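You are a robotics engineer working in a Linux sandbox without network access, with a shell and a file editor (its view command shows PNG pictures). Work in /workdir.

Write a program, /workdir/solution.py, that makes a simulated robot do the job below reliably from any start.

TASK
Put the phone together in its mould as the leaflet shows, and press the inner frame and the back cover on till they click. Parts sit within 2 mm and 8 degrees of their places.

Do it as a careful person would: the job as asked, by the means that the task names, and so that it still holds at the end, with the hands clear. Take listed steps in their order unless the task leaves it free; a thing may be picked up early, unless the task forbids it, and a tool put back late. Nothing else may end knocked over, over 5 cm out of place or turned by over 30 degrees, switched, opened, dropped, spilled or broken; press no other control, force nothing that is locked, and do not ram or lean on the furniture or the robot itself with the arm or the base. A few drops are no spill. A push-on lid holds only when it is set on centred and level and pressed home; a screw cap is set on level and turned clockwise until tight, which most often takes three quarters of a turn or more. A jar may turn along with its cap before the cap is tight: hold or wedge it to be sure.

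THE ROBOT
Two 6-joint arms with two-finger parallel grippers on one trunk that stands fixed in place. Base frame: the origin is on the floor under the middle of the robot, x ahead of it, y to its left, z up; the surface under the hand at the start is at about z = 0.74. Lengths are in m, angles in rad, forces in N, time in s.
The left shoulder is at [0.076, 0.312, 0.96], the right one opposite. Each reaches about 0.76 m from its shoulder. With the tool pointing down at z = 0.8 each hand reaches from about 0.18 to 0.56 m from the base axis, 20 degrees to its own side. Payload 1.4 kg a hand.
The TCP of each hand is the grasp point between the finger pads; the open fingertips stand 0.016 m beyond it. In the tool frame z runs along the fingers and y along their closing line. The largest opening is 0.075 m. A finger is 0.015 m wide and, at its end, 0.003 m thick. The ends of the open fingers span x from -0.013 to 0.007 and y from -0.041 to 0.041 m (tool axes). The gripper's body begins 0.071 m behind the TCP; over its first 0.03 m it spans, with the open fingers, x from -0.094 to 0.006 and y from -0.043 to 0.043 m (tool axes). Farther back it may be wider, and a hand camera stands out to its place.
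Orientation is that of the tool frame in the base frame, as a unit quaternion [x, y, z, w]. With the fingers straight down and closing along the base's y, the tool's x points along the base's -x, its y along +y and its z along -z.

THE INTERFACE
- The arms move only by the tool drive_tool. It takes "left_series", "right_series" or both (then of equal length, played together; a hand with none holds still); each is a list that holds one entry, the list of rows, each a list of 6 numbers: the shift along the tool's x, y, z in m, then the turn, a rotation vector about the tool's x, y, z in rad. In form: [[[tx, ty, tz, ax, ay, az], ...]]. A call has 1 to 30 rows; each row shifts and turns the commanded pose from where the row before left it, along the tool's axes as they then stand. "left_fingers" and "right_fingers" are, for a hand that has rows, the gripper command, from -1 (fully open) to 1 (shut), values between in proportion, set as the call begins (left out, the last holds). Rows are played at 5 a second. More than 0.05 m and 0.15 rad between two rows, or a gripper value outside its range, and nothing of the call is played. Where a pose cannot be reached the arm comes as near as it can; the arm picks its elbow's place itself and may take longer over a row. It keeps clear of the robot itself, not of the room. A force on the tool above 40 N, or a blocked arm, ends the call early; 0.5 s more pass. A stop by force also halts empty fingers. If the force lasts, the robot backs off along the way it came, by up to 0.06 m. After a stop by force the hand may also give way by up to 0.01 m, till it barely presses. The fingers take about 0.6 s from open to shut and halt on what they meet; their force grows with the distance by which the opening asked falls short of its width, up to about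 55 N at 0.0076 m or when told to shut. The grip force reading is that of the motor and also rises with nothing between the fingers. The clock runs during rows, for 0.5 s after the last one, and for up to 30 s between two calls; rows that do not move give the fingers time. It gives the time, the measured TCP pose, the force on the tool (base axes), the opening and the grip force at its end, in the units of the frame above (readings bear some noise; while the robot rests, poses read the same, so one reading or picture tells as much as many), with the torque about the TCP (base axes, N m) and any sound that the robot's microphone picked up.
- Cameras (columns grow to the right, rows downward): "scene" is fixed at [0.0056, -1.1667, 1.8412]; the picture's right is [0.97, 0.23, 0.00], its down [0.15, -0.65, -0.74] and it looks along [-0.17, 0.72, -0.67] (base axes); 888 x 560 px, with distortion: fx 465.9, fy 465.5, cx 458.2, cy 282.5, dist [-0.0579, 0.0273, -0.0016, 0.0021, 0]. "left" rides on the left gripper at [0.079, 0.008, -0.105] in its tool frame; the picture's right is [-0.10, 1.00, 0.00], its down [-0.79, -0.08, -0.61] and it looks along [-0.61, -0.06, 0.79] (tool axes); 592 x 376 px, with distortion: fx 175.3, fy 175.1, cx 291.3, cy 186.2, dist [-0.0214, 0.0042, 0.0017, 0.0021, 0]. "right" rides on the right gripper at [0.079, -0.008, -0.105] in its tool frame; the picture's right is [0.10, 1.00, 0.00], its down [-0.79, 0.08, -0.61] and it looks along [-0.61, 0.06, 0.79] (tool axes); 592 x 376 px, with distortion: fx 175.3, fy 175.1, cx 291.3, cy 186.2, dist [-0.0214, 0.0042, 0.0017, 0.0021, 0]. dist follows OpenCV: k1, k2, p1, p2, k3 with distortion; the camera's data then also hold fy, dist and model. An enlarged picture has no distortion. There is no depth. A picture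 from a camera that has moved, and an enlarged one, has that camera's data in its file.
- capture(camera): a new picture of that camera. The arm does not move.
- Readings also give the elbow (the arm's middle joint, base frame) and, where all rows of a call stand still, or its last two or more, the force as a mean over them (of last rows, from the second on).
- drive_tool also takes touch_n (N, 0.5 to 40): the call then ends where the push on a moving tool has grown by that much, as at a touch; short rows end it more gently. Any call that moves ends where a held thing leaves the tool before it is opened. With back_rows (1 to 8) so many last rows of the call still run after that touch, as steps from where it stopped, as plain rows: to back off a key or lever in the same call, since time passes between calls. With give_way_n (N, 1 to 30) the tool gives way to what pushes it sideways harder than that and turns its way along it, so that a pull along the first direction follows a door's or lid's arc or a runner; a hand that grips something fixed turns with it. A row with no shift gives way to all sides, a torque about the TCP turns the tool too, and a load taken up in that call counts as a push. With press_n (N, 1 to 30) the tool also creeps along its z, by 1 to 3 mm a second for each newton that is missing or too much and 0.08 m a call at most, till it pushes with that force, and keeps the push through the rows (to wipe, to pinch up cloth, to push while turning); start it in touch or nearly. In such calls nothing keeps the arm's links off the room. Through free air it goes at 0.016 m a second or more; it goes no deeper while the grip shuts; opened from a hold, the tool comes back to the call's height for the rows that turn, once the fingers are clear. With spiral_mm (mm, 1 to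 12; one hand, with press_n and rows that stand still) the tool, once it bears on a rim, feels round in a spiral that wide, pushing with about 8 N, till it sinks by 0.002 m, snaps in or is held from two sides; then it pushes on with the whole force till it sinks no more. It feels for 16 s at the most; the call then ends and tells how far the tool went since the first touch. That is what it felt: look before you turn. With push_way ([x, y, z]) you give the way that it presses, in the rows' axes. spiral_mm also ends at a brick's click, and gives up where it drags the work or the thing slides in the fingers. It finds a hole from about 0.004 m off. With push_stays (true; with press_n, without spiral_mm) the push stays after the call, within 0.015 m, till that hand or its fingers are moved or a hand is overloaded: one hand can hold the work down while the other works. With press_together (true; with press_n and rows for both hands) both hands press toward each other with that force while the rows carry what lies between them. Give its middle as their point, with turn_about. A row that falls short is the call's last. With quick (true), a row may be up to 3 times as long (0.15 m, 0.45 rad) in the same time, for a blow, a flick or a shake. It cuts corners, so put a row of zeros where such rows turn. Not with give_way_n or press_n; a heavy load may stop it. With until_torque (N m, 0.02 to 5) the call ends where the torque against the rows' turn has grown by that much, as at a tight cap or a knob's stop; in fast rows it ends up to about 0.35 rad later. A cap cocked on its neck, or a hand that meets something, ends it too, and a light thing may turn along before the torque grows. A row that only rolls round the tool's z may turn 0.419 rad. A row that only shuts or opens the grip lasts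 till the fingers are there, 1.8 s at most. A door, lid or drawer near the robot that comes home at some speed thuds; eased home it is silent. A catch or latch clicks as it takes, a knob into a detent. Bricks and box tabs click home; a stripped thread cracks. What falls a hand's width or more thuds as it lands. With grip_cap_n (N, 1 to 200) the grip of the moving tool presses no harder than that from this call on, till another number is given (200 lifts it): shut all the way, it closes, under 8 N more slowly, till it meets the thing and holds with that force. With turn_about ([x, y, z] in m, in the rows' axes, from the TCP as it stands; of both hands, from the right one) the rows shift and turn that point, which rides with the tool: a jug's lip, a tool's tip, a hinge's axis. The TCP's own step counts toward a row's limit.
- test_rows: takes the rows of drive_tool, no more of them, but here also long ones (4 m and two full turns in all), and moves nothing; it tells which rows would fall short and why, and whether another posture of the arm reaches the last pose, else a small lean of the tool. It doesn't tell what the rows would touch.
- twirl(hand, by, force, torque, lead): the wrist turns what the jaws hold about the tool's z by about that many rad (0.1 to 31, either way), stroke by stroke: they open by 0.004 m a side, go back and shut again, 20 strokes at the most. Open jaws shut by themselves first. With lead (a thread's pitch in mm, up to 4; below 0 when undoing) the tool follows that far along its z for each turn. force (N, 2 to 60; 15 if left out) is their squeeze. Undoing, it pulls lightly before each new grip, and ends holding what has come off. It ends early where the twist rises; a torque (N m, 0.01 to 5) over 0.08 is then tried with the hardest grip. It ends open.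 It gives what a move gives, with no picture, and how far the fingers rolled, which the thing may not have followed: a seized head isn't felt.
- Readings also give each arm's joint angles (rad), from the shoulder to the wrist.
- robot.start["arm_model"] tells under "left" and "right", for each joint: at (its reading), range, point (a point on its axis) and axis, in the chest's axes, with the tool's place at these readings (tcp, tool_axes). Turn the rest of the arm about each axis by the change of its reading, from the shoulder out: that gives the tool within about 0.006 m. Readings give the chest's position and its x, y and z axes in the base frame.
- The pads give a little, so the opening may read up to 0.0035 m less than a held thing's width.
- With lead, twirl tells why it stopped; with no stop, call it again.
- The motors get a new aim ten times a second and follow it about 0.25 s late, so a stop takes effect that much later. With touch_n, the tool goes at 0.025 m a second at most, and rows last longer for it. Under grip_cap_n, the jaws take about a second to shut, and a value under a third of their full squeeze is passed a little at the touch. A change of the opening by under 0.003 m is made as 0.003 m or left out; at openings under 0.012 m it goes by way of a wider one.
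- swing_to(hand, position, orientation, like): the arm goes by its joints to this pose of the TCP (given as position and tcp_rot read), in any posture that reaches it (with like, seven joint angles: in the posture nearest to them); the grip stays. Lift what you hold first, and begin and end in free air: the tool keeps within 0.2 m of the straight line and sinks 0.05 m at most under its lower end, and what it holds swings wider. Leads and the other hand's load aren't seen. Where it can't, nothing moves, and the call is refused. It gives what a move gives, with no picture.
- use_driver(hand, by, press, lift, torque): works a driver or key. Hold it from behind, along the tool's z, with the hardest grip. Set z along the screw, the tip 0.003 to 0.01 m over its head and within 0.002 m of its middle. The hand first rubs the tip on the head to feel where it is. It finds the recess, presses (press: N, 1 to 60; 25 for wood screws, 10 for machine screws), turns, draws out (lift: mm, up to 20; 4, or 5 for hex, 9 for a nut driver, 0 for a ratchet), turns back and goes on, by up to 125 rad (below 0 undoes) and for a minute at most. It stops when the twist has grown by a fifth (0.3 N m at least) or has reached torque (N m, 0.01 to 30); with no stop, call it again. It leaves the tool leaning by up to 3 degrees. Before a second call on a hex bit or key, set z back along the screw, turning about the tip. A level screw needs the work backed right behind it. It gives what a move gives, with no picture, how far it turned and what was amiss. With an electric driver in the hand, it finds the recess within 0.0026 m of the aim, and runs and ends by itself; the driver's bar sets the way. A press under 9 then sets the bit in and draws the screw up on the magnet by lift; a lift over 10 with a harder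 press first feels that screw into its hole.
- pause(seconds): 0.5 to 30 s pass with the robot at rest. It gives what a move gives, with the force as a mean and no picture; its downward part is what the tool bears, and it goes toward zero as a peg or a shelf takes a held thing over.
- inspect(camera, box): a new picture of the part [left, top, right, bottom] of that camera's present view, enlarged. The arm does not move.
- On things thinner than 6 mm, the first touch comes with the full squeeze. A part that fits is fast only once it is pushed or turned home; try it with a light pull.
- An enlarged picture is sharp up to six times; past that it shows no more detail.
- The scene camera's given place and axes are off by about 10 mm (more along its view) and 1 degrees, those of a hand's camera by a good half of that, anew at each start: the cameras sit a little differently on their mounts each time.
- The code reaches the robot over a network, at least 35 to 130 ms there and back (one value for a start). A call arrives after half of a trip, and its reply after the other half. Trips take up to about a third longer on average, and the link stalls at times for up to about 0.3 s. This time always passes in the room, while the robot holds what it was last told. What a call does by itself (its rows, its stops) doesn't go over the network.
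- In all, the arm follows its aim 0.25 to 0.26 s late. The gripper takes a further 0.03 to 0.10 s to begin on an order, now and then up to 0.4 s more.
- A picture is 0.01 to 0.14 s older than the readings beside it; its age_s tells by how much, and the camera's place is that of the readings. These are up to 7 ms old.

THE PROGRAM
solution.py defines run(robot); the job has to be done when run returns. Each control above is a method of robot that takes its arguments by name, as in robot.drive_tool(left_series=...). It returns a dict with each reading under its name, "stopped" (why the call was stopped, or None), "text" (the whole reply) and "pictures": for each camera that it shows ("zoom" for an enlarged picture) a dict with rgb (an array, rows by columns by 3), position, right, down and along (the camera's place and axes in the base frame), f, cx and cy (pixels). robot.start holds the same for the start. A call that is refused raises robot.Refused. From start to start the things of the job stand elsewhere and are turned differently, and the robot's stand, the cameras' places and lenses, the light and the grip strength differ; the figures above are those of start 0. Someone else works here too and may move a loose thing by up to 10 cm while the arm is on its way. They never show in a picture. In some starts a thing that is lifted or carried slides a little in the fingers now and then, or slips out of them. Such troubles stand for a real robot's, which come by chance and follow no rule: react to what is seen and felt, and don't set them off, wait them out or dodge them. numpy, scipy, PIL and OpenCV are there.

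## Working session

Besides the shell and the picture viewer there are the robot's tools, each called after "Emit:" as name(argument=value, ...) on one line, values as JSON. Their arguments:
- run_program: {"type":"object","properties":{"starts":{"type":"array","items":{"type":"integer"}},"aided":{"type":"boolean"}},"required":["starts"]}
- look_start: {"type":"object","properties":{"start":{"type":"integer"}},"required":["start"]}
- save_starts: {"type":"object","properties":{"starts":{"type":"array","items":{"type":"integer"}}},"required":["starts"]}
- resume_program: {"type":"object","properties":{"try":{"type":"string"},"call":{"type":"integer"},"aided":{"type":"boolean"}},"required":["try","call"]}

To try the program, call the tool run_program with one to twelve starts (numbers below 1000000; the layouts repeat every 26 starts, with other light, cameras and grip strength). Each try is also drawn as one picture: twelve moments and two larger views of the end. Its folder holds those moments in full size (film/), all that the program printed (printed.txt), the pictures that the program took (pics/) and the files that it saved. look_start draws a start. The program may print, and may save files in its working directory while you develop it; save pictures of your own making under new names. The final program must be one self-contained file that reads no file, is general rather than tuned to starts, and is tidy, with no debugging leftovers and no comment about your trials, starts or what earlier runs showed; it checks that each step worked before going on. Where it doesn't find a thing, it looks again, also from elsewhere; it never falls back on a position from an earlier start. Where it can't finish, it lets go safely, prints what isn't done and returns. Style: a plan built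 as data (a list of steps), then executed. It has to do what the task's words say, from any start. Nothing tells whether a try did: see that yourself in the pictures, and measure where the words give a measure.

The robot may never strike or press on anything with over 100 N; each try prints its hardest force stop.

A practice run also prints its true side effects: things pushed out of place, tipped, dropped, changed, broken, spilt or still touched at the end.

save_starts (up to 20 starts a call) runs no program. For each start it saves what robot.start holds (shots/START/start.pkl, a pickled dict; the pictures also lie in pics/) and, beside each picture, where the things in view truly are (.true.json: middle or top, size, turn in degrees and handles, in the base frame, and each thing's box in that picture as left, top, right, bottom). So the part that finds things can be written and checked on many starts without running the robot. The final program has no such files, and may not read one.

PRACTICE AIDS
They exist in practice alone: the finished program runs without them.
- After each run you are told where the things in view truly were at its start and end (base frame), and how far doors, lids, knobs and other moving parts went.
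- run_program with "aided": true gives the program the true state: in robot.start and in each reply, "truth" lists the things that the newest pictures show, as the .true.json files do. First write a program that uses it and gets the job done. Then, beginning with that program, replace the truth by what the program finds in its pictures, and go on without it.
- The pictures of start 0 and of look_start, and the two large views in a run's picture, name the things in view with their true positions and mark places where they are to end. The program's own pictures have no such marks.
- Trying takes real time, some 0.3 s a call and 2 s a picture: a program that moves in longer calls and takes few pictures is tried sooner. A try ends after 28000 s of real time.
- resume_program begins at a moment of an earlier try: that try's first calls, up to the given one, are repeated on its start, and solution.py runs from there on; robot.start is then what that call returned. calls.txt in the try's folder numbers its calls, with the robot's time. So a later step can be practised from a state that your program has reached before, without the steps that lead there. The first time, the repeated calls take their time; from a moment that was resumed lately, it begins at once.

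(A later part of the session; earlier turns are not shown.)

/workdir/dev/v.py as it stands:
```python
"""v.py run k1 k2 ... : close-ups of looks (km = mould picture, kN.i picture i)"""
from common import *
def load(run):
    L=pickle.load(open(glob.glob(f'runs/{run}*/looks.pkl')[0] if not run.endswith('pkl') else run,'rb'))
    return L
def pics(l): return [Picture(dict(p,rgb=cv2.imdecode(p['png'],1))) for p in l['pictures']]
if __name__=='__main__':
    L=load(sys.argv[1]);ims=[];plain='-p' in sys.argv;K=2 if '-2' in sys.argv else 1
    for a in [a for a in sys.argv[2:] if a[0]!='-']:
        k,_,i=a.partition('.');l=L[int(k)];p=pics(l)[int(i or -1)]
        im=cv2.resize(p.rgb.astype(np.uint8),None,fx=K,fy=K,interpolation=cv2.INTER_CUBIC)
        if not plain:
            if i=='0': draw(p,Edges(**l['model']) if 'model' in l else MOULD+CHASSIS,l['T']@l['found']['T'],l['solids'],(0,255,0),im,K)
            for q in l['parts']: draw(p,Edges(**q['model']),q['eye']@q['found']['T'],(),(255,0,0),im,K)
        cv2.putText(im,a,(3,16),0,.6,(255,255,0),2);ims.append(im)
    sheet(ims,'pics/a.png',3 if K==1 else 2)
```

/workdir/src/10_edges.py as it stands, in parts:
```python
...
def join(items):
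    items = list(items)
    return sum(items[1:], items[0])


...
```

View /workdir/start0/pics/000_scene.png

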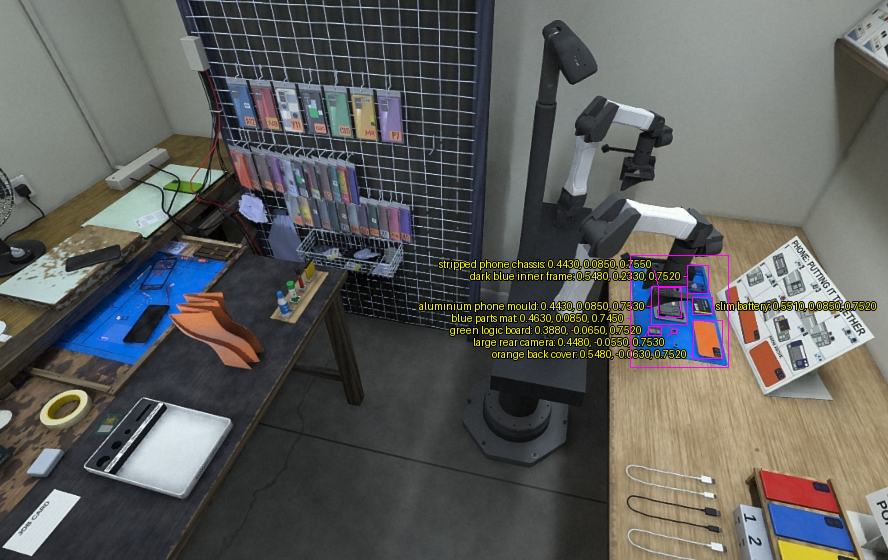

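```bash
cd /workdir; ls runs/015_start8 runs/015_start8/film | head -50; sed -n 1,120p runs/015_start8/log.txt | cut -c1-200; cat dev/common.py
```

```text
runs/015_start8:
calls.txt
film
film.png
log.txt
looks.pkl
pics
printed.txt
solution.py

runs/015_start8/film:
00_0s.png
01_43s.png
02_82s.png
03_119s.png
04_168s.png
05_210s.png
06_292s.png
07_361s.png
08_495s.png
09_680s.png
10_754s.png
11_842s.png
acquire right True [-4.07 0.19 -0.62 0.31 -0.19 0.30] 1.00 345 [16.67 16.67 0.00 0.00 0.00 1.00] [5.91 21.27 -0.83 -2.65 0.07 -0.57]
  look0 r  t=17 1.00 347 tip [ 26.32 -35.01 146.6 ] surprise [0.46 0.79 0.01] sd [1.2 1.3 0.7]
acquire left True [-0.43 2.54 -10.68 -0.12 -0.03 -0.02] 0.97 339 [16.67 -8.33 0.00 0.00 0.00 1.00] [6.33 -10.02 0.74 0.62 -0.72 0.91]
  look1 l  t=34 1.00 392 tip [-150.93  -27.05  148.83] surprise [ 0.67 -3.48  1.11] sd [1.3 6.6 1.7]
  look2 r  t=44 1.00 387 tip [145.42 -18.6  150.25] surprise [-2.52  4.38  1.13] sd [1.4 3.6 1.5]
mould ((0.97 1077) (0.53 591)) [-0.16 -20.16 -0.07 -0.03 0.10 0.05]
logic board ((0.78 150.17 -75.14 2.93) (0.36 150.90 -89.81 2.98) (0.35 40.57 11.98 0.81))
charging board ((0.79 -140.29 -75.24 -4.05) (0.79 -140.28 -75.24 -4.02) (0.45 -24.82 102.62 2.56))
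large camera ((0.90 140.11 -15.23 6.29) (0.90 140.11 -15.23 6.29) (0.48 18.41 67.75 2.89))
small camera ((0.89 200.12 -15.15 -2.96) (0.60 142.28 -63.92 -5.35) (0.59 211.80 105.00 -12.03))
earpiece ((0.85 205.10 -100.13 -4.05) (0.57 11.72 71.25 1.56) (0.55 4.07 70.84 2.03))
selfie camera ((0.87 205.10 -60.15 1.14) (0.61 -140.50 -15.86 15.76) (0.61 -140.50 -15.86 15.76))
motor ((0.78 -140.17 -15.18 0.05) (0.78 -140.17 -15.18 0.05) (0.61 -140.16 -15.16 0.05))
loudspeaker ((0.84 -200.17 -75.27 5.89) (0.48 62.76 0.68 0.19) (0.47 62.77 2.29 0.35))
battery ((0.69 -0.28 88.35 2.90) (0.68 -0.27 88.34 2.89) (0.38 -105.79 75.05 0.08))
inner frame ((0.76 -147.99 84.32 -0.11) (0.41 -50.22 89.67 1.57) (0.33 -144.73 92.28 -9.91))
back cover ((0.82 148.11 85.19 0.02) (0.41 19.37 -36.85 0.09) (0.38 -41.93 89.58 2.69))
PICK logic board right [5.70 -1.20 1.90 0.00 0.00 90.00] 0.00 2.70
  look3 r  t=68 1.00 202 tip [159.32 -76.82  17.76] surprise [ 1.98 -0.42  0.33] sd [1.3 2.4 1.7]
  part 0.97 175 [150.10 -75.13 -3.27 -0.18 0.02 3.11]
  look4 r  t=70 1.00 194 tip [155.53 -76.71   5.93] surprise [ 0.6  -0.83  0.13] sd [0.7 0.8 0.7]
  part 1.00 169 [149.96 -75.03 -3.29 -0.26 -0.00 3.16]
  look5 r  t=82 1.00 189 tip [154.73 -75.56  -0.89] surprise [-1.07  0.16 -0.04] sd [0.6 0.7 0.7]
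  part 0.93 154 [149.97 -75.12 -3.22 -0.20 -0.02 3.16]
  closing at [0.50 0.97 0.21 0.20 0.27 0.07]
  look6 r  t=84 1.00 200 tip [155.08 -75.53  -1.13] surprise [-0.07 -0.29 -0.25] sd [0.5 0.5 0.5]
  gripped 14.80 0.99 128 [0.16 -0.08 -0.03 -0.70 -0.42 -0.09] tips in part [4.93 -0.63 1.85 0.87 0.04 90.18]
  look7 r  t=87 1.00 242 tip [154.9  -75.77  26.49] surprise [-0.07  0.78  0.33] sd [0.7 1.  0.9]
  held 14.80 1.00 129 moved [-0.02 -0.17 0.00 0.09 -0.02 0.06] to seat [105.07 -44.39 22.59 -0.65 -0.50 3.04]
  look8 rM t=91 0.87 732 tip [ 50.35 -31.9   20.71] surprise [ 1.   -1.41 -0.99] sd [1.4 1.7 1.8]
  held 14.80 0.92 119 moved [-0.02 -0.03 -0.00 0.06 -0.01 0.08] to seat [0.57 -0.16 16.87 0.04 0.08 0.01]
  look9 rM t=93 0.85 711 tip [ 49.84 -31.33  10.72] surprise [0.97 1.51 0.12] sd [0.6 0.6 0.6]
  held 14.80 0.87 112 moved [-0.07 0.01 -0.00 -0.01 0.00 -0.15] to seat [0.06 0.43 6.88 0.20 0.10 -0.07]
  settled True 6.30 2.70
  look10 rM t=101 0.87 704 tip [ 49.62 -32.95   7.  ] surprise [-0.41 -1.04  0.09] sd [0.5 0.5 0.6]
  held 14.80 0.95 123 moved [-0.02 -0.02 -0.00 -0.03 0.01 -0.01] to seat [-0.16 -1.22 3.16 -0.46 0.21 0.02]
  settled True 3.10 2.70
  look11 rM t=104 0.86 703 tip [ 49.18 -31.92   7.08] surprise [-0.48 -0.16 -0.07] sd [0.4 0.5 0.4]
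  held 14.80 0.96 126 moved [0.04 0.01 -0.00 -0.01 0.00 -0.00] to seat [-0.60 -0.17 3.24 -0.16 0.17 -0.10]
  settled True 5.30 2.70
  look12 rM t=110 0.87 705 tip [ 50.32 -31.37   7.09] surprise [ 0.4   0.57 -0.03] sd [0.4 0.5 0.4]
  held 14.80 0.85 112 moved [-0.00 0.02 -0.00 -0.02 -0.01 -0.20] to seat [0.55 0.39 3.23 -0.01 -0.15 -0.12]
  settled True 1.70 2.70
  look13 rM t=111 0.84 686 tip [ 49.68 -31.94   6.68] surprise [-0.04  0.02  0.13] sd [0.4 0.5 0.4]
  held 14.80 0.89 116 moved [0.00 0.01 -0.00 -0.03 -0.00 -0.08] to seat [-0.10 -0.20 2.84 -0.13 0.10 -0.09]
  RELEASE logic board [-0.10 -0.20 2.84 -0.13 0.10 -0.09]
  look14 rM t=113 0.85 714 tip [ 49.7  -31.97   6.67] surprise [ 0.03 -0.03 -0.02] sd [0.3 0.4 0.4]
  RESULT 0.81 129 [-0.20 0.11 0.00 0.24 0.19 0.37]
  look15 rM t=119 0.93 936 tip [48.15 27.54 24.74] surprise [-0.3   0.68 -0.08] sd [1.2 1.5 1.4]
  RESULT 0.68 136 [-0.10 -0.28 0.01 0.26 0.20 0.02]
PICK charging board left [-7.20 -0.60 1.80 0.00 0.00 0.00] 0.00 3.00
  look16 l  t=135 0.54 131 tip [-149.15  -75.5    18.44] surprise [-2.37  1.06  1.53] sd [2.2 2.2 1.9]
  part 0.55 81 [-138.17 -75.05 -2.87 -0.01 -0.11 -4.89]
  look17 l  t=137 0.77 134 tip [-146.3   -77.11    3.25] surprise [-0.08 -1.19 -2.46] sd [0.6 0.7 0.8]
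  part 0.95 138 [-140.01 -75.62 -2.83 0.12 -0.11 -4.49]
  look18 l  t=139 0.97 169 tip [-148.38  -75.75   -2.77] surprise [-1.8   0.02 -1.35] sd [0.7 0.8 0.7]
  part 0.95 139 [-140.41 -76.09 -3.32 0.19 0.05 -4.20]
  look19 l  t=143 0.98 172 tip [-147.55  -75.99   -1.52] surprise [ 0.51 -0.17 -0.13] sd [0.5 0.6 0.6]
  part 0.96 140 [-140.76 -76.06 -3.33 0.16 0.06 -4.22]
  closing at [0.43 0.18 -0.32 0.05 -0.32 0.49]
  look20 l  t=145 0.98 174 tip [-147.73  -76.43   -1.27] surprise [-0.02  0.26  0.09] sd [0.5 0.6 0.5]
  gripped 22.60 0.91 78 [0.48 0.14 -0.00 0.27 -0.15 -0.04] tips in part [-7.40 -1.02 1.76 -0.29 0.02 0.58]
  look21 l  t=148 1.00 260 tip [-147.53  -76.38   26.14] surprise [ 0.61 -0.38 -0.01] sd [0.8 0.9 1. ]
  held 22.60 0.87 75 moved [-0.02 0.04 -0.00 0.00 0.07 -0.01] to seat [-80.95 -72.13 22.45 0.18 -0.52 -4.25]
  look22 lM t=152 0.87 500 tip [-66.35  -3.6   20.64] surprise [-1.8   0.99  0.62] sd [1.6 1.8 2.2]
  held 22.60 0.71 61 moved [0.02 0.03 -0.00 0.00 0.03 0.11] to seat [0.23 1.12 16.89 -0.21 -0.15 -0.05]
  look23 lM t=154 0.74 383 tip [-65.28  -5.97   8.45] surprise [ 1.79 -0.03  0.59] sd [0.6 0.6 0.7]
  held 22.60 0.85 73 moved [-0.02 0.04 -0.00 0.00 0.08 0.03] to seat [1.30 -1.27 4.70 -0.18 -0.10 -0.19]
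  settled True 7.60 2.70
  look24 lM t=163 0.75 378 tip [-67.4   -4.84   6.38] surprise [-0.65 -0.18 -0.2 ] sd [0.5 0.5 0.5]
  held 22.60 0.86 74 moved [-0.00 0.03 0.00 0.00 -0.04 -0.01] to seat [-0.84 -0.02 2.59 0.11 0.29 0.59]
  settled True 3.10 2.70
  look25 lM t=166 0.74 374 tip [-67.18  -4.22   6.42] surprise [-0.56  0.45 -0.23] sd [0.5 0.5 0.5]
  held 22.60 0.78 67 moved [-0.01 0.03 -0.00 0.00 -0.02 0.05] to seat [-0.60 0.48 2.64 -0.02 0.23 -0.26]
  settled False 18.00 2.70
  look26 lM t=184 0.75 369 tip [-66.15  -5.68   5.42] surprise [-0.3   0.69  0.09] sd [0.5 0.5 0.5]
  held 22.60 0.73 63 moved [-0.00 0.05 -0.00 0.00 0.02 0.22] to seat [0.42 -0.93 1.68 -0.46 -0.17 0.22]
  settled True 9.20 2.70
  look27 lM t=194 0.75 376 tip [-65.7   -5.48   6.7 ] surprise [ 0.66 -0.83  0.05] sd [0.5 0.5 0.5]
  held 22.60 0.85 73 moved [0.04 0.04 -0.00 0.00 -0.01 0.08] to seat [0.86 -0.78 2.86 0.27 0.70 -0.41]
  settled True 12.00 2.70
  look28 lM t=206 0.77 395 tip [-66.49  -4.69   6.22] surprise [-0.07  0.1  -0.24] sd [0.5 0.5 0.5]
  held 22.60 0.80 69 moved [0.03 0.04 -0.00 0.00 -0.01 0.17] to seat [0.08 0.08 2.46 -0.32 -0.07 0.38]
  RELEASE charging board [0.08 0.08 2.46 -0.32 -0.07 0.38]
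  look29 lM t=208 0.74 391 tip [-66.04  -4.93   7.15] surprise [0.29 0.46 0.51] sd [0.4 0.4 0.4]
  RESULT 0.89 93 [0.57 -0.38 -0.00 -0.02 0.50 0.04]
  look30 lM t=214 0.94 822 tip [-4.13 -3.08 26.64] surprise [-0.46 -1.38 -1.11] sd [1.3 1.3 1.3]
  RESULT 0.91 133 [0.28 -0.35 -0.01 0.07 0.02 0.17]
PICK large camera right [0.70 -0.00 1.80 0.00 0.00 180.00] 0.00 3.00
  look31 r  t=229 1.00 245 tip [141.46 -15.79  17.83] surprise [ 1.44 -0.59 -0.25] sd [1.6 2.2 2.1]
  part 0.83 70 [140.35 -15.84 -3.00 -0.00 -0.01 6.79]
  look32 r  t=231 1.00 241 tip [141.14 -16.13   6.12] surprise [ 0.17 -0.24 -0.16] sd [0.6 0.7 0.7]
  part 0.85 71 [140.36 -15.84 -3.01 -0.00 -0.02 7.26]
  look33 r  t=234 1.00 239 tip [141.94 -14.97  -1.4 ] surprise [ 0.54  0.2  -0.01] sd [0.6 0.8 0.6]
  part 0.89 75 [140.38 -15.94 -3.02 -0.00 -0.03 7.13]
  closing at [-0.97 -0.76 -0.20 -0.34 0.24 0.13]
  look34 r  t=236 1.00 243 tip [141.96 -14.99  -1.45] surprise [-0.3   0.04  0.01] sd [0.4 0.5 0.4]
  gripped 13.90 0.59 33 [-1.98 0.66 0.00 -0.08 0.25 -0.71] tips in part [3.65 0.13 1.56 0.85 0.67 -179.16]
  look35 r  t=239 1.00 257 tip [142.44 -16.43  25.1 ] surprise [ 0.06 -0.32  0.28] sd [0.6 0.9 0.8]
  held 13.90 0.57 32 moved [-0.03 0.02 0.00 0.00 0.01 0.05] to seat [75.49 -17.94 21.55 -0.48 0.09 6.40]
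  look36 rM t=243 0.85 350 tip [67.31  3.42 19.94] surprise [ 0.27  0.68 -1.01] sd [1.2 1.4 1.4]
  held 13.90 0.59 33 moved [-0.01 0.01 0.00 -0.00 0.01 -0.03] to seat [0.34 2.40 16.38 0.04 0.01 -0.01]
  look37 rM t=245 0.82 325 tip [65.11  1.33  8.65] surprise [-1.8  -0.31  0.31] sd [0.6 0.6 0.6]
  held 13.90 0.59 33 moved [-0.02 0.01 0.00 0.00 0.01 0.01] to seat [-1.87 0.30 5.11 0.06 0.14 0.07]
  settled True 5.20 2.70
  look38 rM t=252 0.83 320 tip [68.53  1.2   6.41] surprise [ 1.36  0.17 -0.17] sd [0.5 0.5 0.5]
  held 13.90 0.61 34 moved [-0.00 -0.02 0.00 -0.00 0.01 0.03] to seat [1.57 0.26 2.82 0.33 -0.44 -1.23]
  settled True 15.00 2.70
  look39 rM t=267 0.83 314 tip [66.98  1.38  6.71] surprise [-0.07  0.48  0.1 ] sd [0.5 0.5 0.5]
  held 13.90 0.61 34 moved [-0.01 -0.02 0.00 0.00 0.01 0.07] to seat [0.03 0.38 3.10 0.78 -0.94 -0.07]
  settled True 18.60 2.70
  look40 rM t=285 0.82 308 tip [67.47  0.64  5.75] surprise [ 0.44 -0.2  -0.32] sd [0.6 0.6 0.5]
  held 13.90 0.59 33 moved [-0.02 0.01 0.00 0.00 0.01 0.15] to seat [0.49 -0.39 2.22 -0.45 0.35 -0.12]
  settled True 16.60 2.70
  look41 rM t=302 0.81 312 tip [66.64  0.74  6.82] surprise [-0.52 -0.16  0.17] sd [0.6 0.6 0.5]
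  held 13.90 0.59 33 moved [-0.02 -0.01 0.00 0.00 0.01 0.07] to seat [-0.31 -0.26 3.19 0.98 -1.11 0.07]
  RELEASE large camera [-0.31 -0.26 3.19 0.98 -1.11 0.07]
  look42 rM t=304 0.80 344 tip [66.57 -0.56  6.78] surprise [ 0.06 -0.44  0.12] sd [0.4 0.4 0.4]
  RESULT 0.87 61 [0.46 0.01 -0.00 0.06 -0.02 -0.05]
  look43 rM t=310 0.95 815 tip [ 6.91 -0.01 23.6 ] surprise [ 0.31  0.44 -0.58] sd [1.2 1.2 1.2]
import glob,pickle,sys,time,os
os.chdir('/workdir')
import numpy as np
np.set_printoptions(precision=2,suppress=True,linewidth=220)
def source(upto=89): return ''.join(open(f).read() for f in sorted(glob.glob('/workdir/src/*.py')) if int(f.split('/')[-1][:2])<=upto)
exec(compile(source(),'src','exec'),globals())
def read_cam(c): return from_axes([c['right'],c['down'],c['along']],1000*np.array(c['position']))
def loadex(path,pre=''):
    V={}
    log,mv=pickle.load(open(path,'rb'))
    for tag,P,r in log:
        c=r['pictures']['zoom'];c['reply']={k:v for k,v in r.items() if k not in('pictures','text')}
        V.setdefault(pre+tag,[]).append(c)
    return V
def draw(p,model,T,solids=(),col=(255,0,0),im=None,k=2):
    if im is None: im=cv2.resize(p.rgb.astype(np.uint8),None,fx=k,fy=k,interpolation=cv2.INTER_CUBIC)
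    P=carry(T,model.seen_from(inv(T)[:3,3]));P=P[~hidden(P,np.zeros(3),solids)&p.shows(P)]
    for u in p.project(P):
        cv2.circle(im,tuple(np.rint(((u+.5)*k-.5)*16).astype(int).tolist()),14,col,-1,cv2.LINE_AA,4)
    return im
def sheet(ims,out,cols=3):
    h=max(i.shape[0] for i in ims);w=max(i.shape[1] for i in ims);W=np.zeros((h*((len(ims)+cols-1)//cols),w*cols,3),np.uint8)
    for k,i in enumerate(ims): W[k//cols*h:k//cols*h+i.shape[0],k%cols*w:k%cols*w+i.shape[1]]=np.nan_to_num(i).clip(0,255)
    cv2.imwrite(out,W[...,::-1])
D6=np.array([1,1,1,1/DEG,1/DEG,1/DEG])
```

```bash
cd /workdir; python3 dev/v.py 015_start8 0.0 5.0 33.0 33 41.0 41 43.0 77 78 -p; sed -n 120,300p runs/015_start8/log.txt | grep -v "look\|held\|settled" | cut -c1-200
```

```text
  RESULT 0.79 66 [0.25 -0.01 0.00 0.01 -0.03 2.22]
PICK small camera right [-0.00 -0.70 1.80 0.00 0.00 90.00] 0.00 2.70
  part 1.00 80 [200.26 -14.76 -3.04 -0.05 -0.00 -2.33]
  part 0.88 70 [200.32 -14.30 -3.08 -0.07 0.00 -1.88]
  part 0.95 76 [200.39 -14.75 -3.11 -0.07 0.00 -1.92]
  part 0.91 73 [200.18 -14.63 -3.12 -0.08 -0.00 -2.28]
  closing at [0.73 0.30 0.27 0.13 -0.24 0.36]
  gripped 9.90 0.98 52 [-0.60 1.39 -0.00 -0.35 -0.31 1.31] tips in part [0.30 -1.19 2.05 0.80 -0.14 89.06]
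  RELEASE small camera [-0.24 -0.14 3.00 -0.20 -0.10 0.24]
  RESULT 0.95 76 [-0.18 0.36 -0.00 -0.08 -0.00 0.37]
  RESULT 0.54 43 [-0.21 0.05 -0.00 -0.03 0.00 0.35]
PICK earpiece right [0.70 -0.00 1.80 0.00 0.00 180.00] 0.00 2.70
  part 0.66 66 [205.84 -100.49 -3.05 0.00 -0.05 -4.23]
  part 0.73 73 [205.97 -100.43 -3.02 0.01 -0.06 -4.11]
  part 0.67 67 [205.89 -100.33 -3.05 0.00 -0.05 -4.07]
  closing at [-0.33 -0.52 0.25 -0.26 0.01 -1.01]
  gripped 13.90 0.71 59 [-0.59 0.34 -0.00 -0.13 -0.52 -1.26] tips in part [1.50 0.05 1.75 -0.95 0.59 -179.80]
  RELEASE earpiece [0.13 -0.35 2.82 0.34 -0.79 0.33]
  RESULT 0.90 72 [0.16 -0.40 -0.00 -0.08 -0.15 0.51]
  RESULT 0.97 97 [0.03 -0.14 -0.00 -0.03 0.09 0.30]
PICK selfie camera right [-0.00 -0.70 1.80 0.00 0.00 90.00] 0.00 2.70
  part 0.82 66 [205.04 -60.04 -3.01 -0.01 -0.01 1.88]
  part 0.86 69 [205.08 -60.32 -3.02 -0.01 -0.00 2.55]
  part 0.84 67 [204.98 -60.14 -3.03 -0.02 -0.00 3.18]
  part 0.82 66 [204.96 -60.14 -3.02 0.00 0.00 3.01]
  closing at [-0.71 0.42 0.16 -0.07 -0.28 -0.45]
  gripped 7.00 0.58 29 [-0.95 1.89 0.00 -0.08 -0.14 0.84] tips in part [0.52 -3.34 2.12 0.29 -0.20 88.70]
  RELEASE selfie camera [0.14 -0.36 3.40 -0.27 0.01 -0.65]
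  RESULT 0.72 53 [0.48 0.57 0.00 0.04 -0.01 0.12]
  RESULT 0.78 62 [0.48 -0.57 0.00 0.02 -0.01 2.76]
PICK motor left [-0.00 -0.70 1.80 0.00 0.00 90.00] 0.00 3.00
  part 0.89 57 [-142.03 -16.27 -3.07 -0.04 0.00 0.05]
  part 0.78 50 [-141.67 -16.37 -3.03 -0.01 -0.00 0.05]
  part 0.84 54 [-141.56 -16.25 -3.04 -0.03 -0.00 0.05]
  closing at [-0.52 0.49 0.29 0.20 -0.08 0.22]
  gripped 8.40 0.85 39 [-0.12 1.93 -0.00 -0.69 0.08 -0.00] tips in part [0.08 -3.30 2.10 1.00 -0.37 90.18]
  RELEASE motor [-0.12 0.09 3.01 0.12 -0.01 -0.11]
  RESULT 1.00 64 [-0.08 -0.12 0.00 0.13 -0.01 -0.00]
  RESULT 0.62 40 [-0.04 0.13 -0.00 -0.04 0.01 0.00]
PICK loudspeaker left [-0.70 0.00 1.80 0.00 0.00 0.00] 0.00 7.10
  part 0.73 85 [-200.65 -75.82 -3.21 0.01 0.10 5.65]
  part 0.65 75 [-200.62 -75.88 -3.21 0.00 0.10 6.06]
  part 0.61 71 [-200.85 -76.15 -3.20 0.00 0.09 6.32]
  part 0.66 77 [-200.81 -75.98 -3.19 0.01 0.09 6.74]
  closing at [0.30 -0.53 0.21 0.59 0.57 -1.33]
  gripped 17.70 0.85 78 [0.37 -0.15 -0.02 0.26 0.24 -0.87] tips in part [-0.87 -0.05 2.32 0.32 0.42 -0.50]
  RELEASE loudspeaker [-0.22 0.00 5.88 0.29 0.17 -0.11]
  RESULT 0.68 71 [0.51 -0.14 0.00 -0.03 -0.21 -0.35]
  RESULT 0.89 103 [0.19 0.10 -0.01 0.05 0.14 -0.78]
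PICK battery left [1.37 0.00 1.80 0.00 0.00 0.00] 15.00 4.50
  part 0.99 213 [0.92 88.72 -3.96 -0.21 0.20 3.23]
  part 0.84 182 [0.50 88.92 -3.92 -0.11 0.29 3.43]
  part 0.76 165 [-0.71 88.99 -3.64 -0.02 0.51 3.68]
  part 0.97 209 [1.36 88.88 -4.04 -0.17 0.09 3.21]
  closing at [-0.24 0.75 -0.22 0.31 0.06 0.52]
  gripped 54.80 1.00 201 [0.74 1.25 -0.04 -0.22 -0.20 0.13] tips in part [0.69 0.03 3.25 0.59 0.15 0.44]
  RELEASE battery [-0.14 -0.24 2.57 -0.18 -0.05 0.08]
```

View /workdir/pics/a.png

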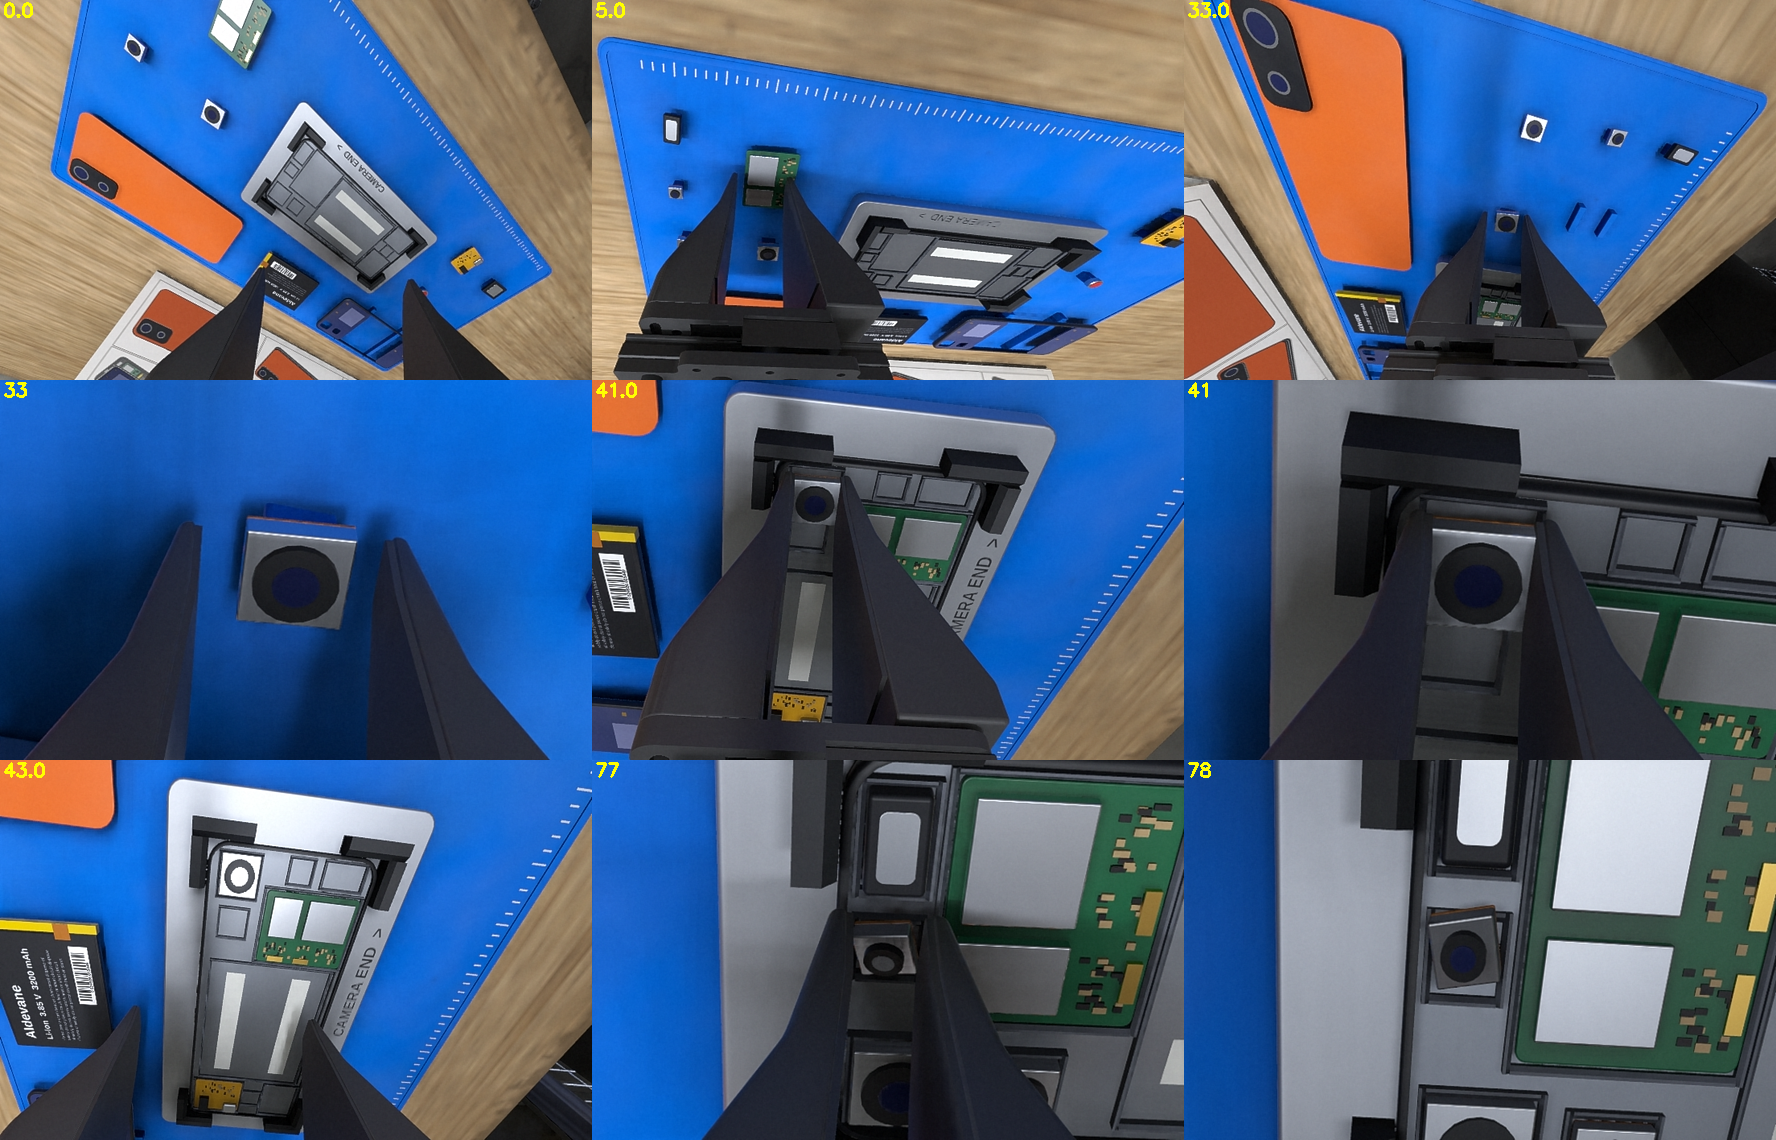

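```bash
cd /workdir; cat dev/reach.py; ls shots | tr '\n' ' '; python3 - <<'E'
import json,glob
for s in range(0,28):
    f=glob.glob(f'/workdir/shots/{s}/pics/*scene.true.json')
    if not f: continue
    d=json.load(open(f[0]))
    if s==0: print(d)
E
```

```text
import sys;sys.path.insert(0,'dev')
from kin import *
d=pickle.load(open('shots/0/start.pkl','rb'))
D=Rot.from_quat([0,1,0,0])
A={h:Arm(d['arm_model'][h]) for h in('left','right')}
L=[(0.393,-0.065,-90),(0.393,-0.015,-90),(0.443,-0.065,-90),(0.443,-0.015,-90),(0.443,0.035,-90),(0.443,0.085,-90),(0.443,0.135,-90),(0.493,-0.015,-90),(0.493,0.035,-90),(0.493,0.085,-90),(0.493,0.135,-90),(0.43,0.338,-45)]
P=dict(logic=((150,-55),(45,-11)),chg=((-140,-55),(-59,16.5)),big=((140,5),(63.5,21)),small=((200,5),(45,21)),ear=((205,-80),(67.5,-21)),selfie=((205,-40),(67.5,-3.5)),mot=((-140,5),(-59,-4.7)),spk=((-200,-55),(-59,-21.5)),bat=((0,108),(-8,0)),frame=((-148,105),(0,0)),cover=((148,105),(0,0)))
def margin(a,p,R):
    sh=a.pt[0];az=np.arctan2(p[1]-sh[1],p[0]-sh[0]);sg=a.ax[0][2]
    q0=np.array([az*sg,0.9,1.2,1.0,1.57,0.])
    yaw=np.arctan2(-R[1,0],-R[0,0]);q0[5]=((az-yaw+np.pi)%(2*np.pi)-np.pi)*sg
    q,e,m=a.ik(p,R,q0)
    if e>1e-4:return -1
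    m[2]=q[2]-0.24   # stretched elbow
    return m.min()
for x,y,yaw in L:
    RM=Rot.from_rotvec([0,0,np.radians(yaw)]);print('mould',x,y,yaw)
    for n,(a,b) in P.items():
        out=[]
        for h in A:
            for g in (0,90,180,270):
                if n in('frame','cover') and g in(90,270):continue
                best=None
                for tilt in (0,5,-5,10,-10,15,-15,20,-20,25,-25,30,-30,35,-35,40,-40):
                    R=(RM*Rot.from_rotvec([0,0,np.radians(g)])*D*Rot.from_rotvec([0,-np.radians(tilt),0])).as_matrix()
                    ok=True
                    for q,z in ((a,0.752),(a,0.772),(b,0.775)):
                        p=np.array([x,y,z])+RM.apply([*q,0])/1000-R[:,2]*0.016
                        if margin(A[h],p,R)<0.08: ok=False;break
                    if ok: best=tilt;break
                if best is not None: out.append(f"{h[0].upper()}{g}:{best}")
        print('  ',n,' '.join(out))
0 1 10 11 12 13 14 15 16 17 18 19 2 20 21 22 23 24 25 26 27 3 4 5 6 7 8 9 {'time_s': 0.0, 'things': [{'name': 'green logic board', 'centre': [0.388, -0.065, 0.752], 'size': [0.03, 0.039, 0.004], 'yaw': -87.0, 'tilt': 0, 'foot_top_z': [0.75, 0.754], 'box': [648, 326, 661, 335]}, {'name': 'yellow charging board', 'centre': [0.388, 0.225, 0.752], 'size': [0.024, 0.028, 0.004], 'yaw': -94.0, 'tilt': 0, 'foot_top_z': [0.75, 0.754]}, {'name': 'large rear camera', 'centre': [0.448, -0.055, 0.753], 'size': [0.015, 0.015, 0.006], 'yaw': -84.0, 'tilt': 0, 'foot_top_z': [0.75, 0.755], 'box': [671, 329, 677, 333]}, {'name': 'small rear camera', 'centre': [0.448, -0.115, 0.753], 'size': [0.011, 0.011, 0.005], 'yaw': -92.0, 'tilt': 0, 'foot_top_z': [0.75, 0.755]}, {'name': 'earpiece', 'centre': [0.363, -0.12, 0.752], 'size': [0.008, 0.015, 0.004], 'yaw': -94.0, 'tilt':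 0, 'foot_top_z': [0.75, 0.754]}, {'name': 'loudspeaker', 'centre': [0.388, 0.285, 0.752], 'size': [0.024, 0.019, 0.004], 'yaw': -84.0, 'tilt': 0, 'foot_top_z': [0.75, 0.754]}, {'name': 'slim battery', 'centre': [0.551, 0.085, 0.752], 'size': [0.07, 0.056, 0.004], 'yaw': -87.0, 'tilt': 0, 'foot_top_z': [0.75, 0.754], 'box': [692, 297, 712, 314]}, {'name': 'dark blue inner frame', 'centre': [0.548, 0.233, 0.752], 'size': [0.15, 0.068, 0.004], 'yaw': -90.0, 'tilt': 0, 'foot_top_z': [0.75, 0.754], 'box': [687, 265, 708, 293]}, {'name': 'orange back cover', 'centre': [0.548, -0.063, 0.752], 'size': [0.15, 0.068, 0.003], 'yaw': -90.0, 'tilt': 0, 'foot_top_z': [0.75, 0.753], 'box': [693, 320, 722, 358]}, {'name': 'stripped phone chassis', 'centre': [0.443, 0.085, 0.755], 'size': [0.15, 0.068, 0.005], 'yaw': -90.0, 'tilt': 0, 'foot_top_z': [0.753, 0.758], 'box': [658, 287, 681, 317]}, {'name': 'aluminium phone mould', 'centre': [0.443, 0.085, 0.753], 'size': [0.184, 0.102, 0.02], 'yaw': -90.0, 'tilt': 0, 'foot_top_z': [0.743, 0.763], 'box': [651, 286, 687, 324]}, {'name': 'blue parts mat', 'centre': [0.463, 0.085, 0.745], 'size': [0.48, 0.27, 0.01], 'yaw': -90.0, 'tilt': 0, 'foot_top_z': [0.74, 0.75], 'box': [630, 255, 728, 367]}]}
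```

```bash
cd /workdir; python3 - <<'E'
import json,glob,numpy as np
for s in range(0,26):
    T={}
    for f in glob.glob(f'/workdir/shots/{s}/pics/*.true.json'):
        for t in json.load(open(f))['things']: T[t['name']]=t
    m=T.get('aluminium phone mould');
    if not m: print(s,'none',list(T));continue
    a=np.radians(m['yaw']);R=np.array([[np.cos(a),np.sin(a)],[-np.sin(a),np.cos(a)]])
    print(s,m['centre'][:2],m['yaw'],' '.join('%s(%d,%d,%d)'%(n.split()[-2][:4] if len(n.split())>1 else n[:4],*np.round(1000*R@(np.array(t['centre'][:2])-m['centre'][:2])),t['yaw']-m['yaw']) for n,t in T.items() if not any(w in n for w in('mould','chassis','mat'))))
E
```

```text
0 [0.443, 0.085] -90.0 logi(150,-55,3) char(-140,-55,-4) rear(140,5,6) rear(200,5,-2) earp(205,-80,-4) loud(-200,-55,6) slim(0,108,3) inne(-148,105,0) back(148,105,0)
1 [0.443, 0.035] -90.0 logi(150,-55,3) char(-140,-55,-4) rear(140,5,6) rear(200,5,-2) self(205,-40,3) earp(205,-80,-4) loud(-200,-55,6) vibr(-140,5,-2) slim(0,108,3) inne(-148,105,0) back(148,105,0)
2 [0.443, 0.135] -90.0 logi(150,-55,3) char(-140,-55,-4) rear(140,5,6) rear(200,5,-2) earp(205,-80,-4) loud(-200,-55,6) slim(0,108,3) inne(-148,105,0) back(148,105,0) phon(-67,289,3)
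3 [0.43, 0.338] -45.0 logi(150,-55,3) char(-140,-55,-4) rear(139,5,6) rear(200,5,-2) loud(-200,-54,6) vibr(-141,5,-2) slim(0,107,3) inne(-148,105,0) back(148,105,0)
4 [0.393, -0.065] -90.0 logi(150,-55,3) char(-140,-55,-4) rear(140,5,6) rear(200,5,-2) self(205,-40,3) earp(205,-80,-4) loud(-200,-55,6) vibr(-140,5,-2) slim(0,108,3) inne(-148,105,0) back(148,105,0) phon(-126,284,-3)
5 [0.393, -0.015] -90.0 logi(150,-55,3) char(-140,-55,-4) rear(140,5,6) rear(200,5,-2) self(205,-40,3) earp(205,-80,-4) loud(-200,-55,6) vibr(-140,5,-2) slim(0,108,3) inne(-148,105,0) back(148,105,0) phon(-59,280,-1)
6 [0.493, 0.085] -90.0 logi(150,-55,3) char(-140,-55,-4) rear(140,5,6) rear(200,5,-2) earp(205,-80,-4) loud(-200,-55,6) slim(0,108,3) inne(-148,105,0) back(148,105,0)
7 [0.443, 0.135] -90.0 logi(150,-55,3) char(-140,-55,-4) rear(140,5,6) rear(200,5,-2) earp(205,-80,-4) loud(-200,-55,6) slim(0,108,3) inne(-148,105,0) back(148,105,0) red(645,208,0) blue(723,208,0)
8 [0.393, -0.015] -90.0 logi(150,-55,3) char(-140,-55,-4) rear(140,5,6) rear(200,5,-2) self(205,-40,3) earp(205,-80,-4) loud(-200,-55,6) vibr(-140,5,-2) slim(0,108,3) inne(-148,105,0) back(148,105,0)
9 [0.493, -0.015] -90.0 logi(150,-55,3) char(-140,-55,-4) rear(140,5,6) rear(200,5,-2) earp(205,-80,-4) loud(-200,-55,6) slim(0,108,3) inne(-148,105,0) back(148,105,0)
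10 [0.443, 0.035] -90.0 logi(150,-55,3) char(-140,-55,-4) rear(140,5,6) rear(200,5,-2) earp(205,-80,-4) loud(-200,-55,6) slim(0,108,3) inne(-148,105,0) back(148,105,0)
11 [0.443, 0.035] -90.0 logi(150,-55,3) char(-140,-55,-4) rear(140,5,6) rear(200,5,-2) self(205,-40,3) earp(205,-80,-4) loud(-200,-55,6) slim(0,108,3) inne(-148,105,0) back(148,105,0)
12 [0.43, 0.338] -45.0 logi(150,-55,3) char(-140,-55,-4) rear(139,5,6) earp(205,-81,-4) loud(-200,-54,6) vibr(-141,5,-2) slim(0,107,3) inne(-148,105,0) back(148,105,0) phon(66,323,-16)
13 [0.443, 0.035] -90.0 logi(150,-55,3) char(-140,-55,-4) rear(140,5,6) rear(200,5,-2) earp(205,-80,-4) loud(-200,-55,6) vibr(-140,5,-2) slim(0,108,3) inne(-148,105,0) back(148,105,0)
14 [0.493, -0.015] -90.0 logi(150,-55,3) char(-140,-55,-4) rear(140,5,6) rear(200,5,-2) self(205,-40,3) earp(205,-80,-4) loud(-200,-55,6) slim(0,108,3) inne(-148,105,0) back(148,105,0)
15 none ['green logic board', 'yellow charging board', 'large rear camera', 'earpiece', 'loudspeaker', 'slim battery', 'dark blue inner frame', 'orange back cover']
16 [0.493, -0.015] -90.0 logi(150,-55,3) char(-140,-55,-4) rear(140,5,6) rear(200,5,-2) earp(205,-80,-4) loud(-200,-55,6) slim(0,108,3) inne(-148,105,0) back(148,105,0)
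17 [0.443, -0.015] -90.0 logi(150,-55,3) char(-140,-55,-4) rear(140,5,6) rear(200,5,-2) earp(205,-80,-4) loud(-200,-55,6) slim(0,108,3) inne(-148,105,0) back(148,105,0) phon(-61,308,12)
18 [0.493, 0.135] -90.0 logi(150,-55,3) char(-140,-55,-4) rear(140,5,6) rear(200,5,-2) earp(205,-80,-4) loud(-200,-55,6) slim(0,108,3) inne(-148,105,0) back(148,105,0)
19 [0.493, 0.135] -90.0 logi(150,-55,3) char(-140,-55,-4) rear(140,5,6) rear(200,5,-2) earp(205,-80,-4) loud(-200,-55,6) slim(0,108,3) inne(-148,105,0) back(148,105,0)
20 [0.493, 0.035] -90.0 logi(150,-55,3) char(-140,-55,-4) rear(140,5,6) rear(200,5,-2) earp(205,-80,-4) loud(-200,-55,6) slim(0,108,3) inne(-148,105,0) back(148,105,0)
21 [0.443, 0.085] -90.0 logi(150,-55,3) char(-140,-55,-4) rear(140,5,6) rear(200,5,-2) earp(205,-80,-4) loud(-200,-55,6) slim(0,108,3) inne(-148,105,0) back(148,105,0)
22 [0.443, -0.015] -90.0 logi(150,-55,3) char(-140,-55,-4) rear(140,5,6) rear(200,5,-2) self(205,-40,3) earp(205,-80,-4) loud(-200,-55,6) slim(0,108,3) inne(-148,105,0) back(148,105,0)
23 [0.43, 0.338] -45.0 logi(150,-55,3) char(-140,-55,-4) rear(139,5,6) loud(-200,-54,6) vibr(-141,5,-2) slim(0,107,3) inne(-148,105,0) back(148,105,0)
24 [0.443, -0.065] -90.0 logi(150,-55,3) char(-140,-55,-4) rear(140,5,6) rear(200,5,-2) earp(205,-80,-4) loud(-200,-55,6) slim(0,108,3) inne(-148,105,0) back(148,105,0)
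25 [0.443, -0.065] -90.0 logi(150,-55,3) char(-140,-55,-4) rear(140,5,6) rear(200,5,-2) self(205,-40,3) earp(205,-80,-4) loud(-200,-55,6) slim(0,108,3) inne(-148,105,0) back(148,105,0)
```

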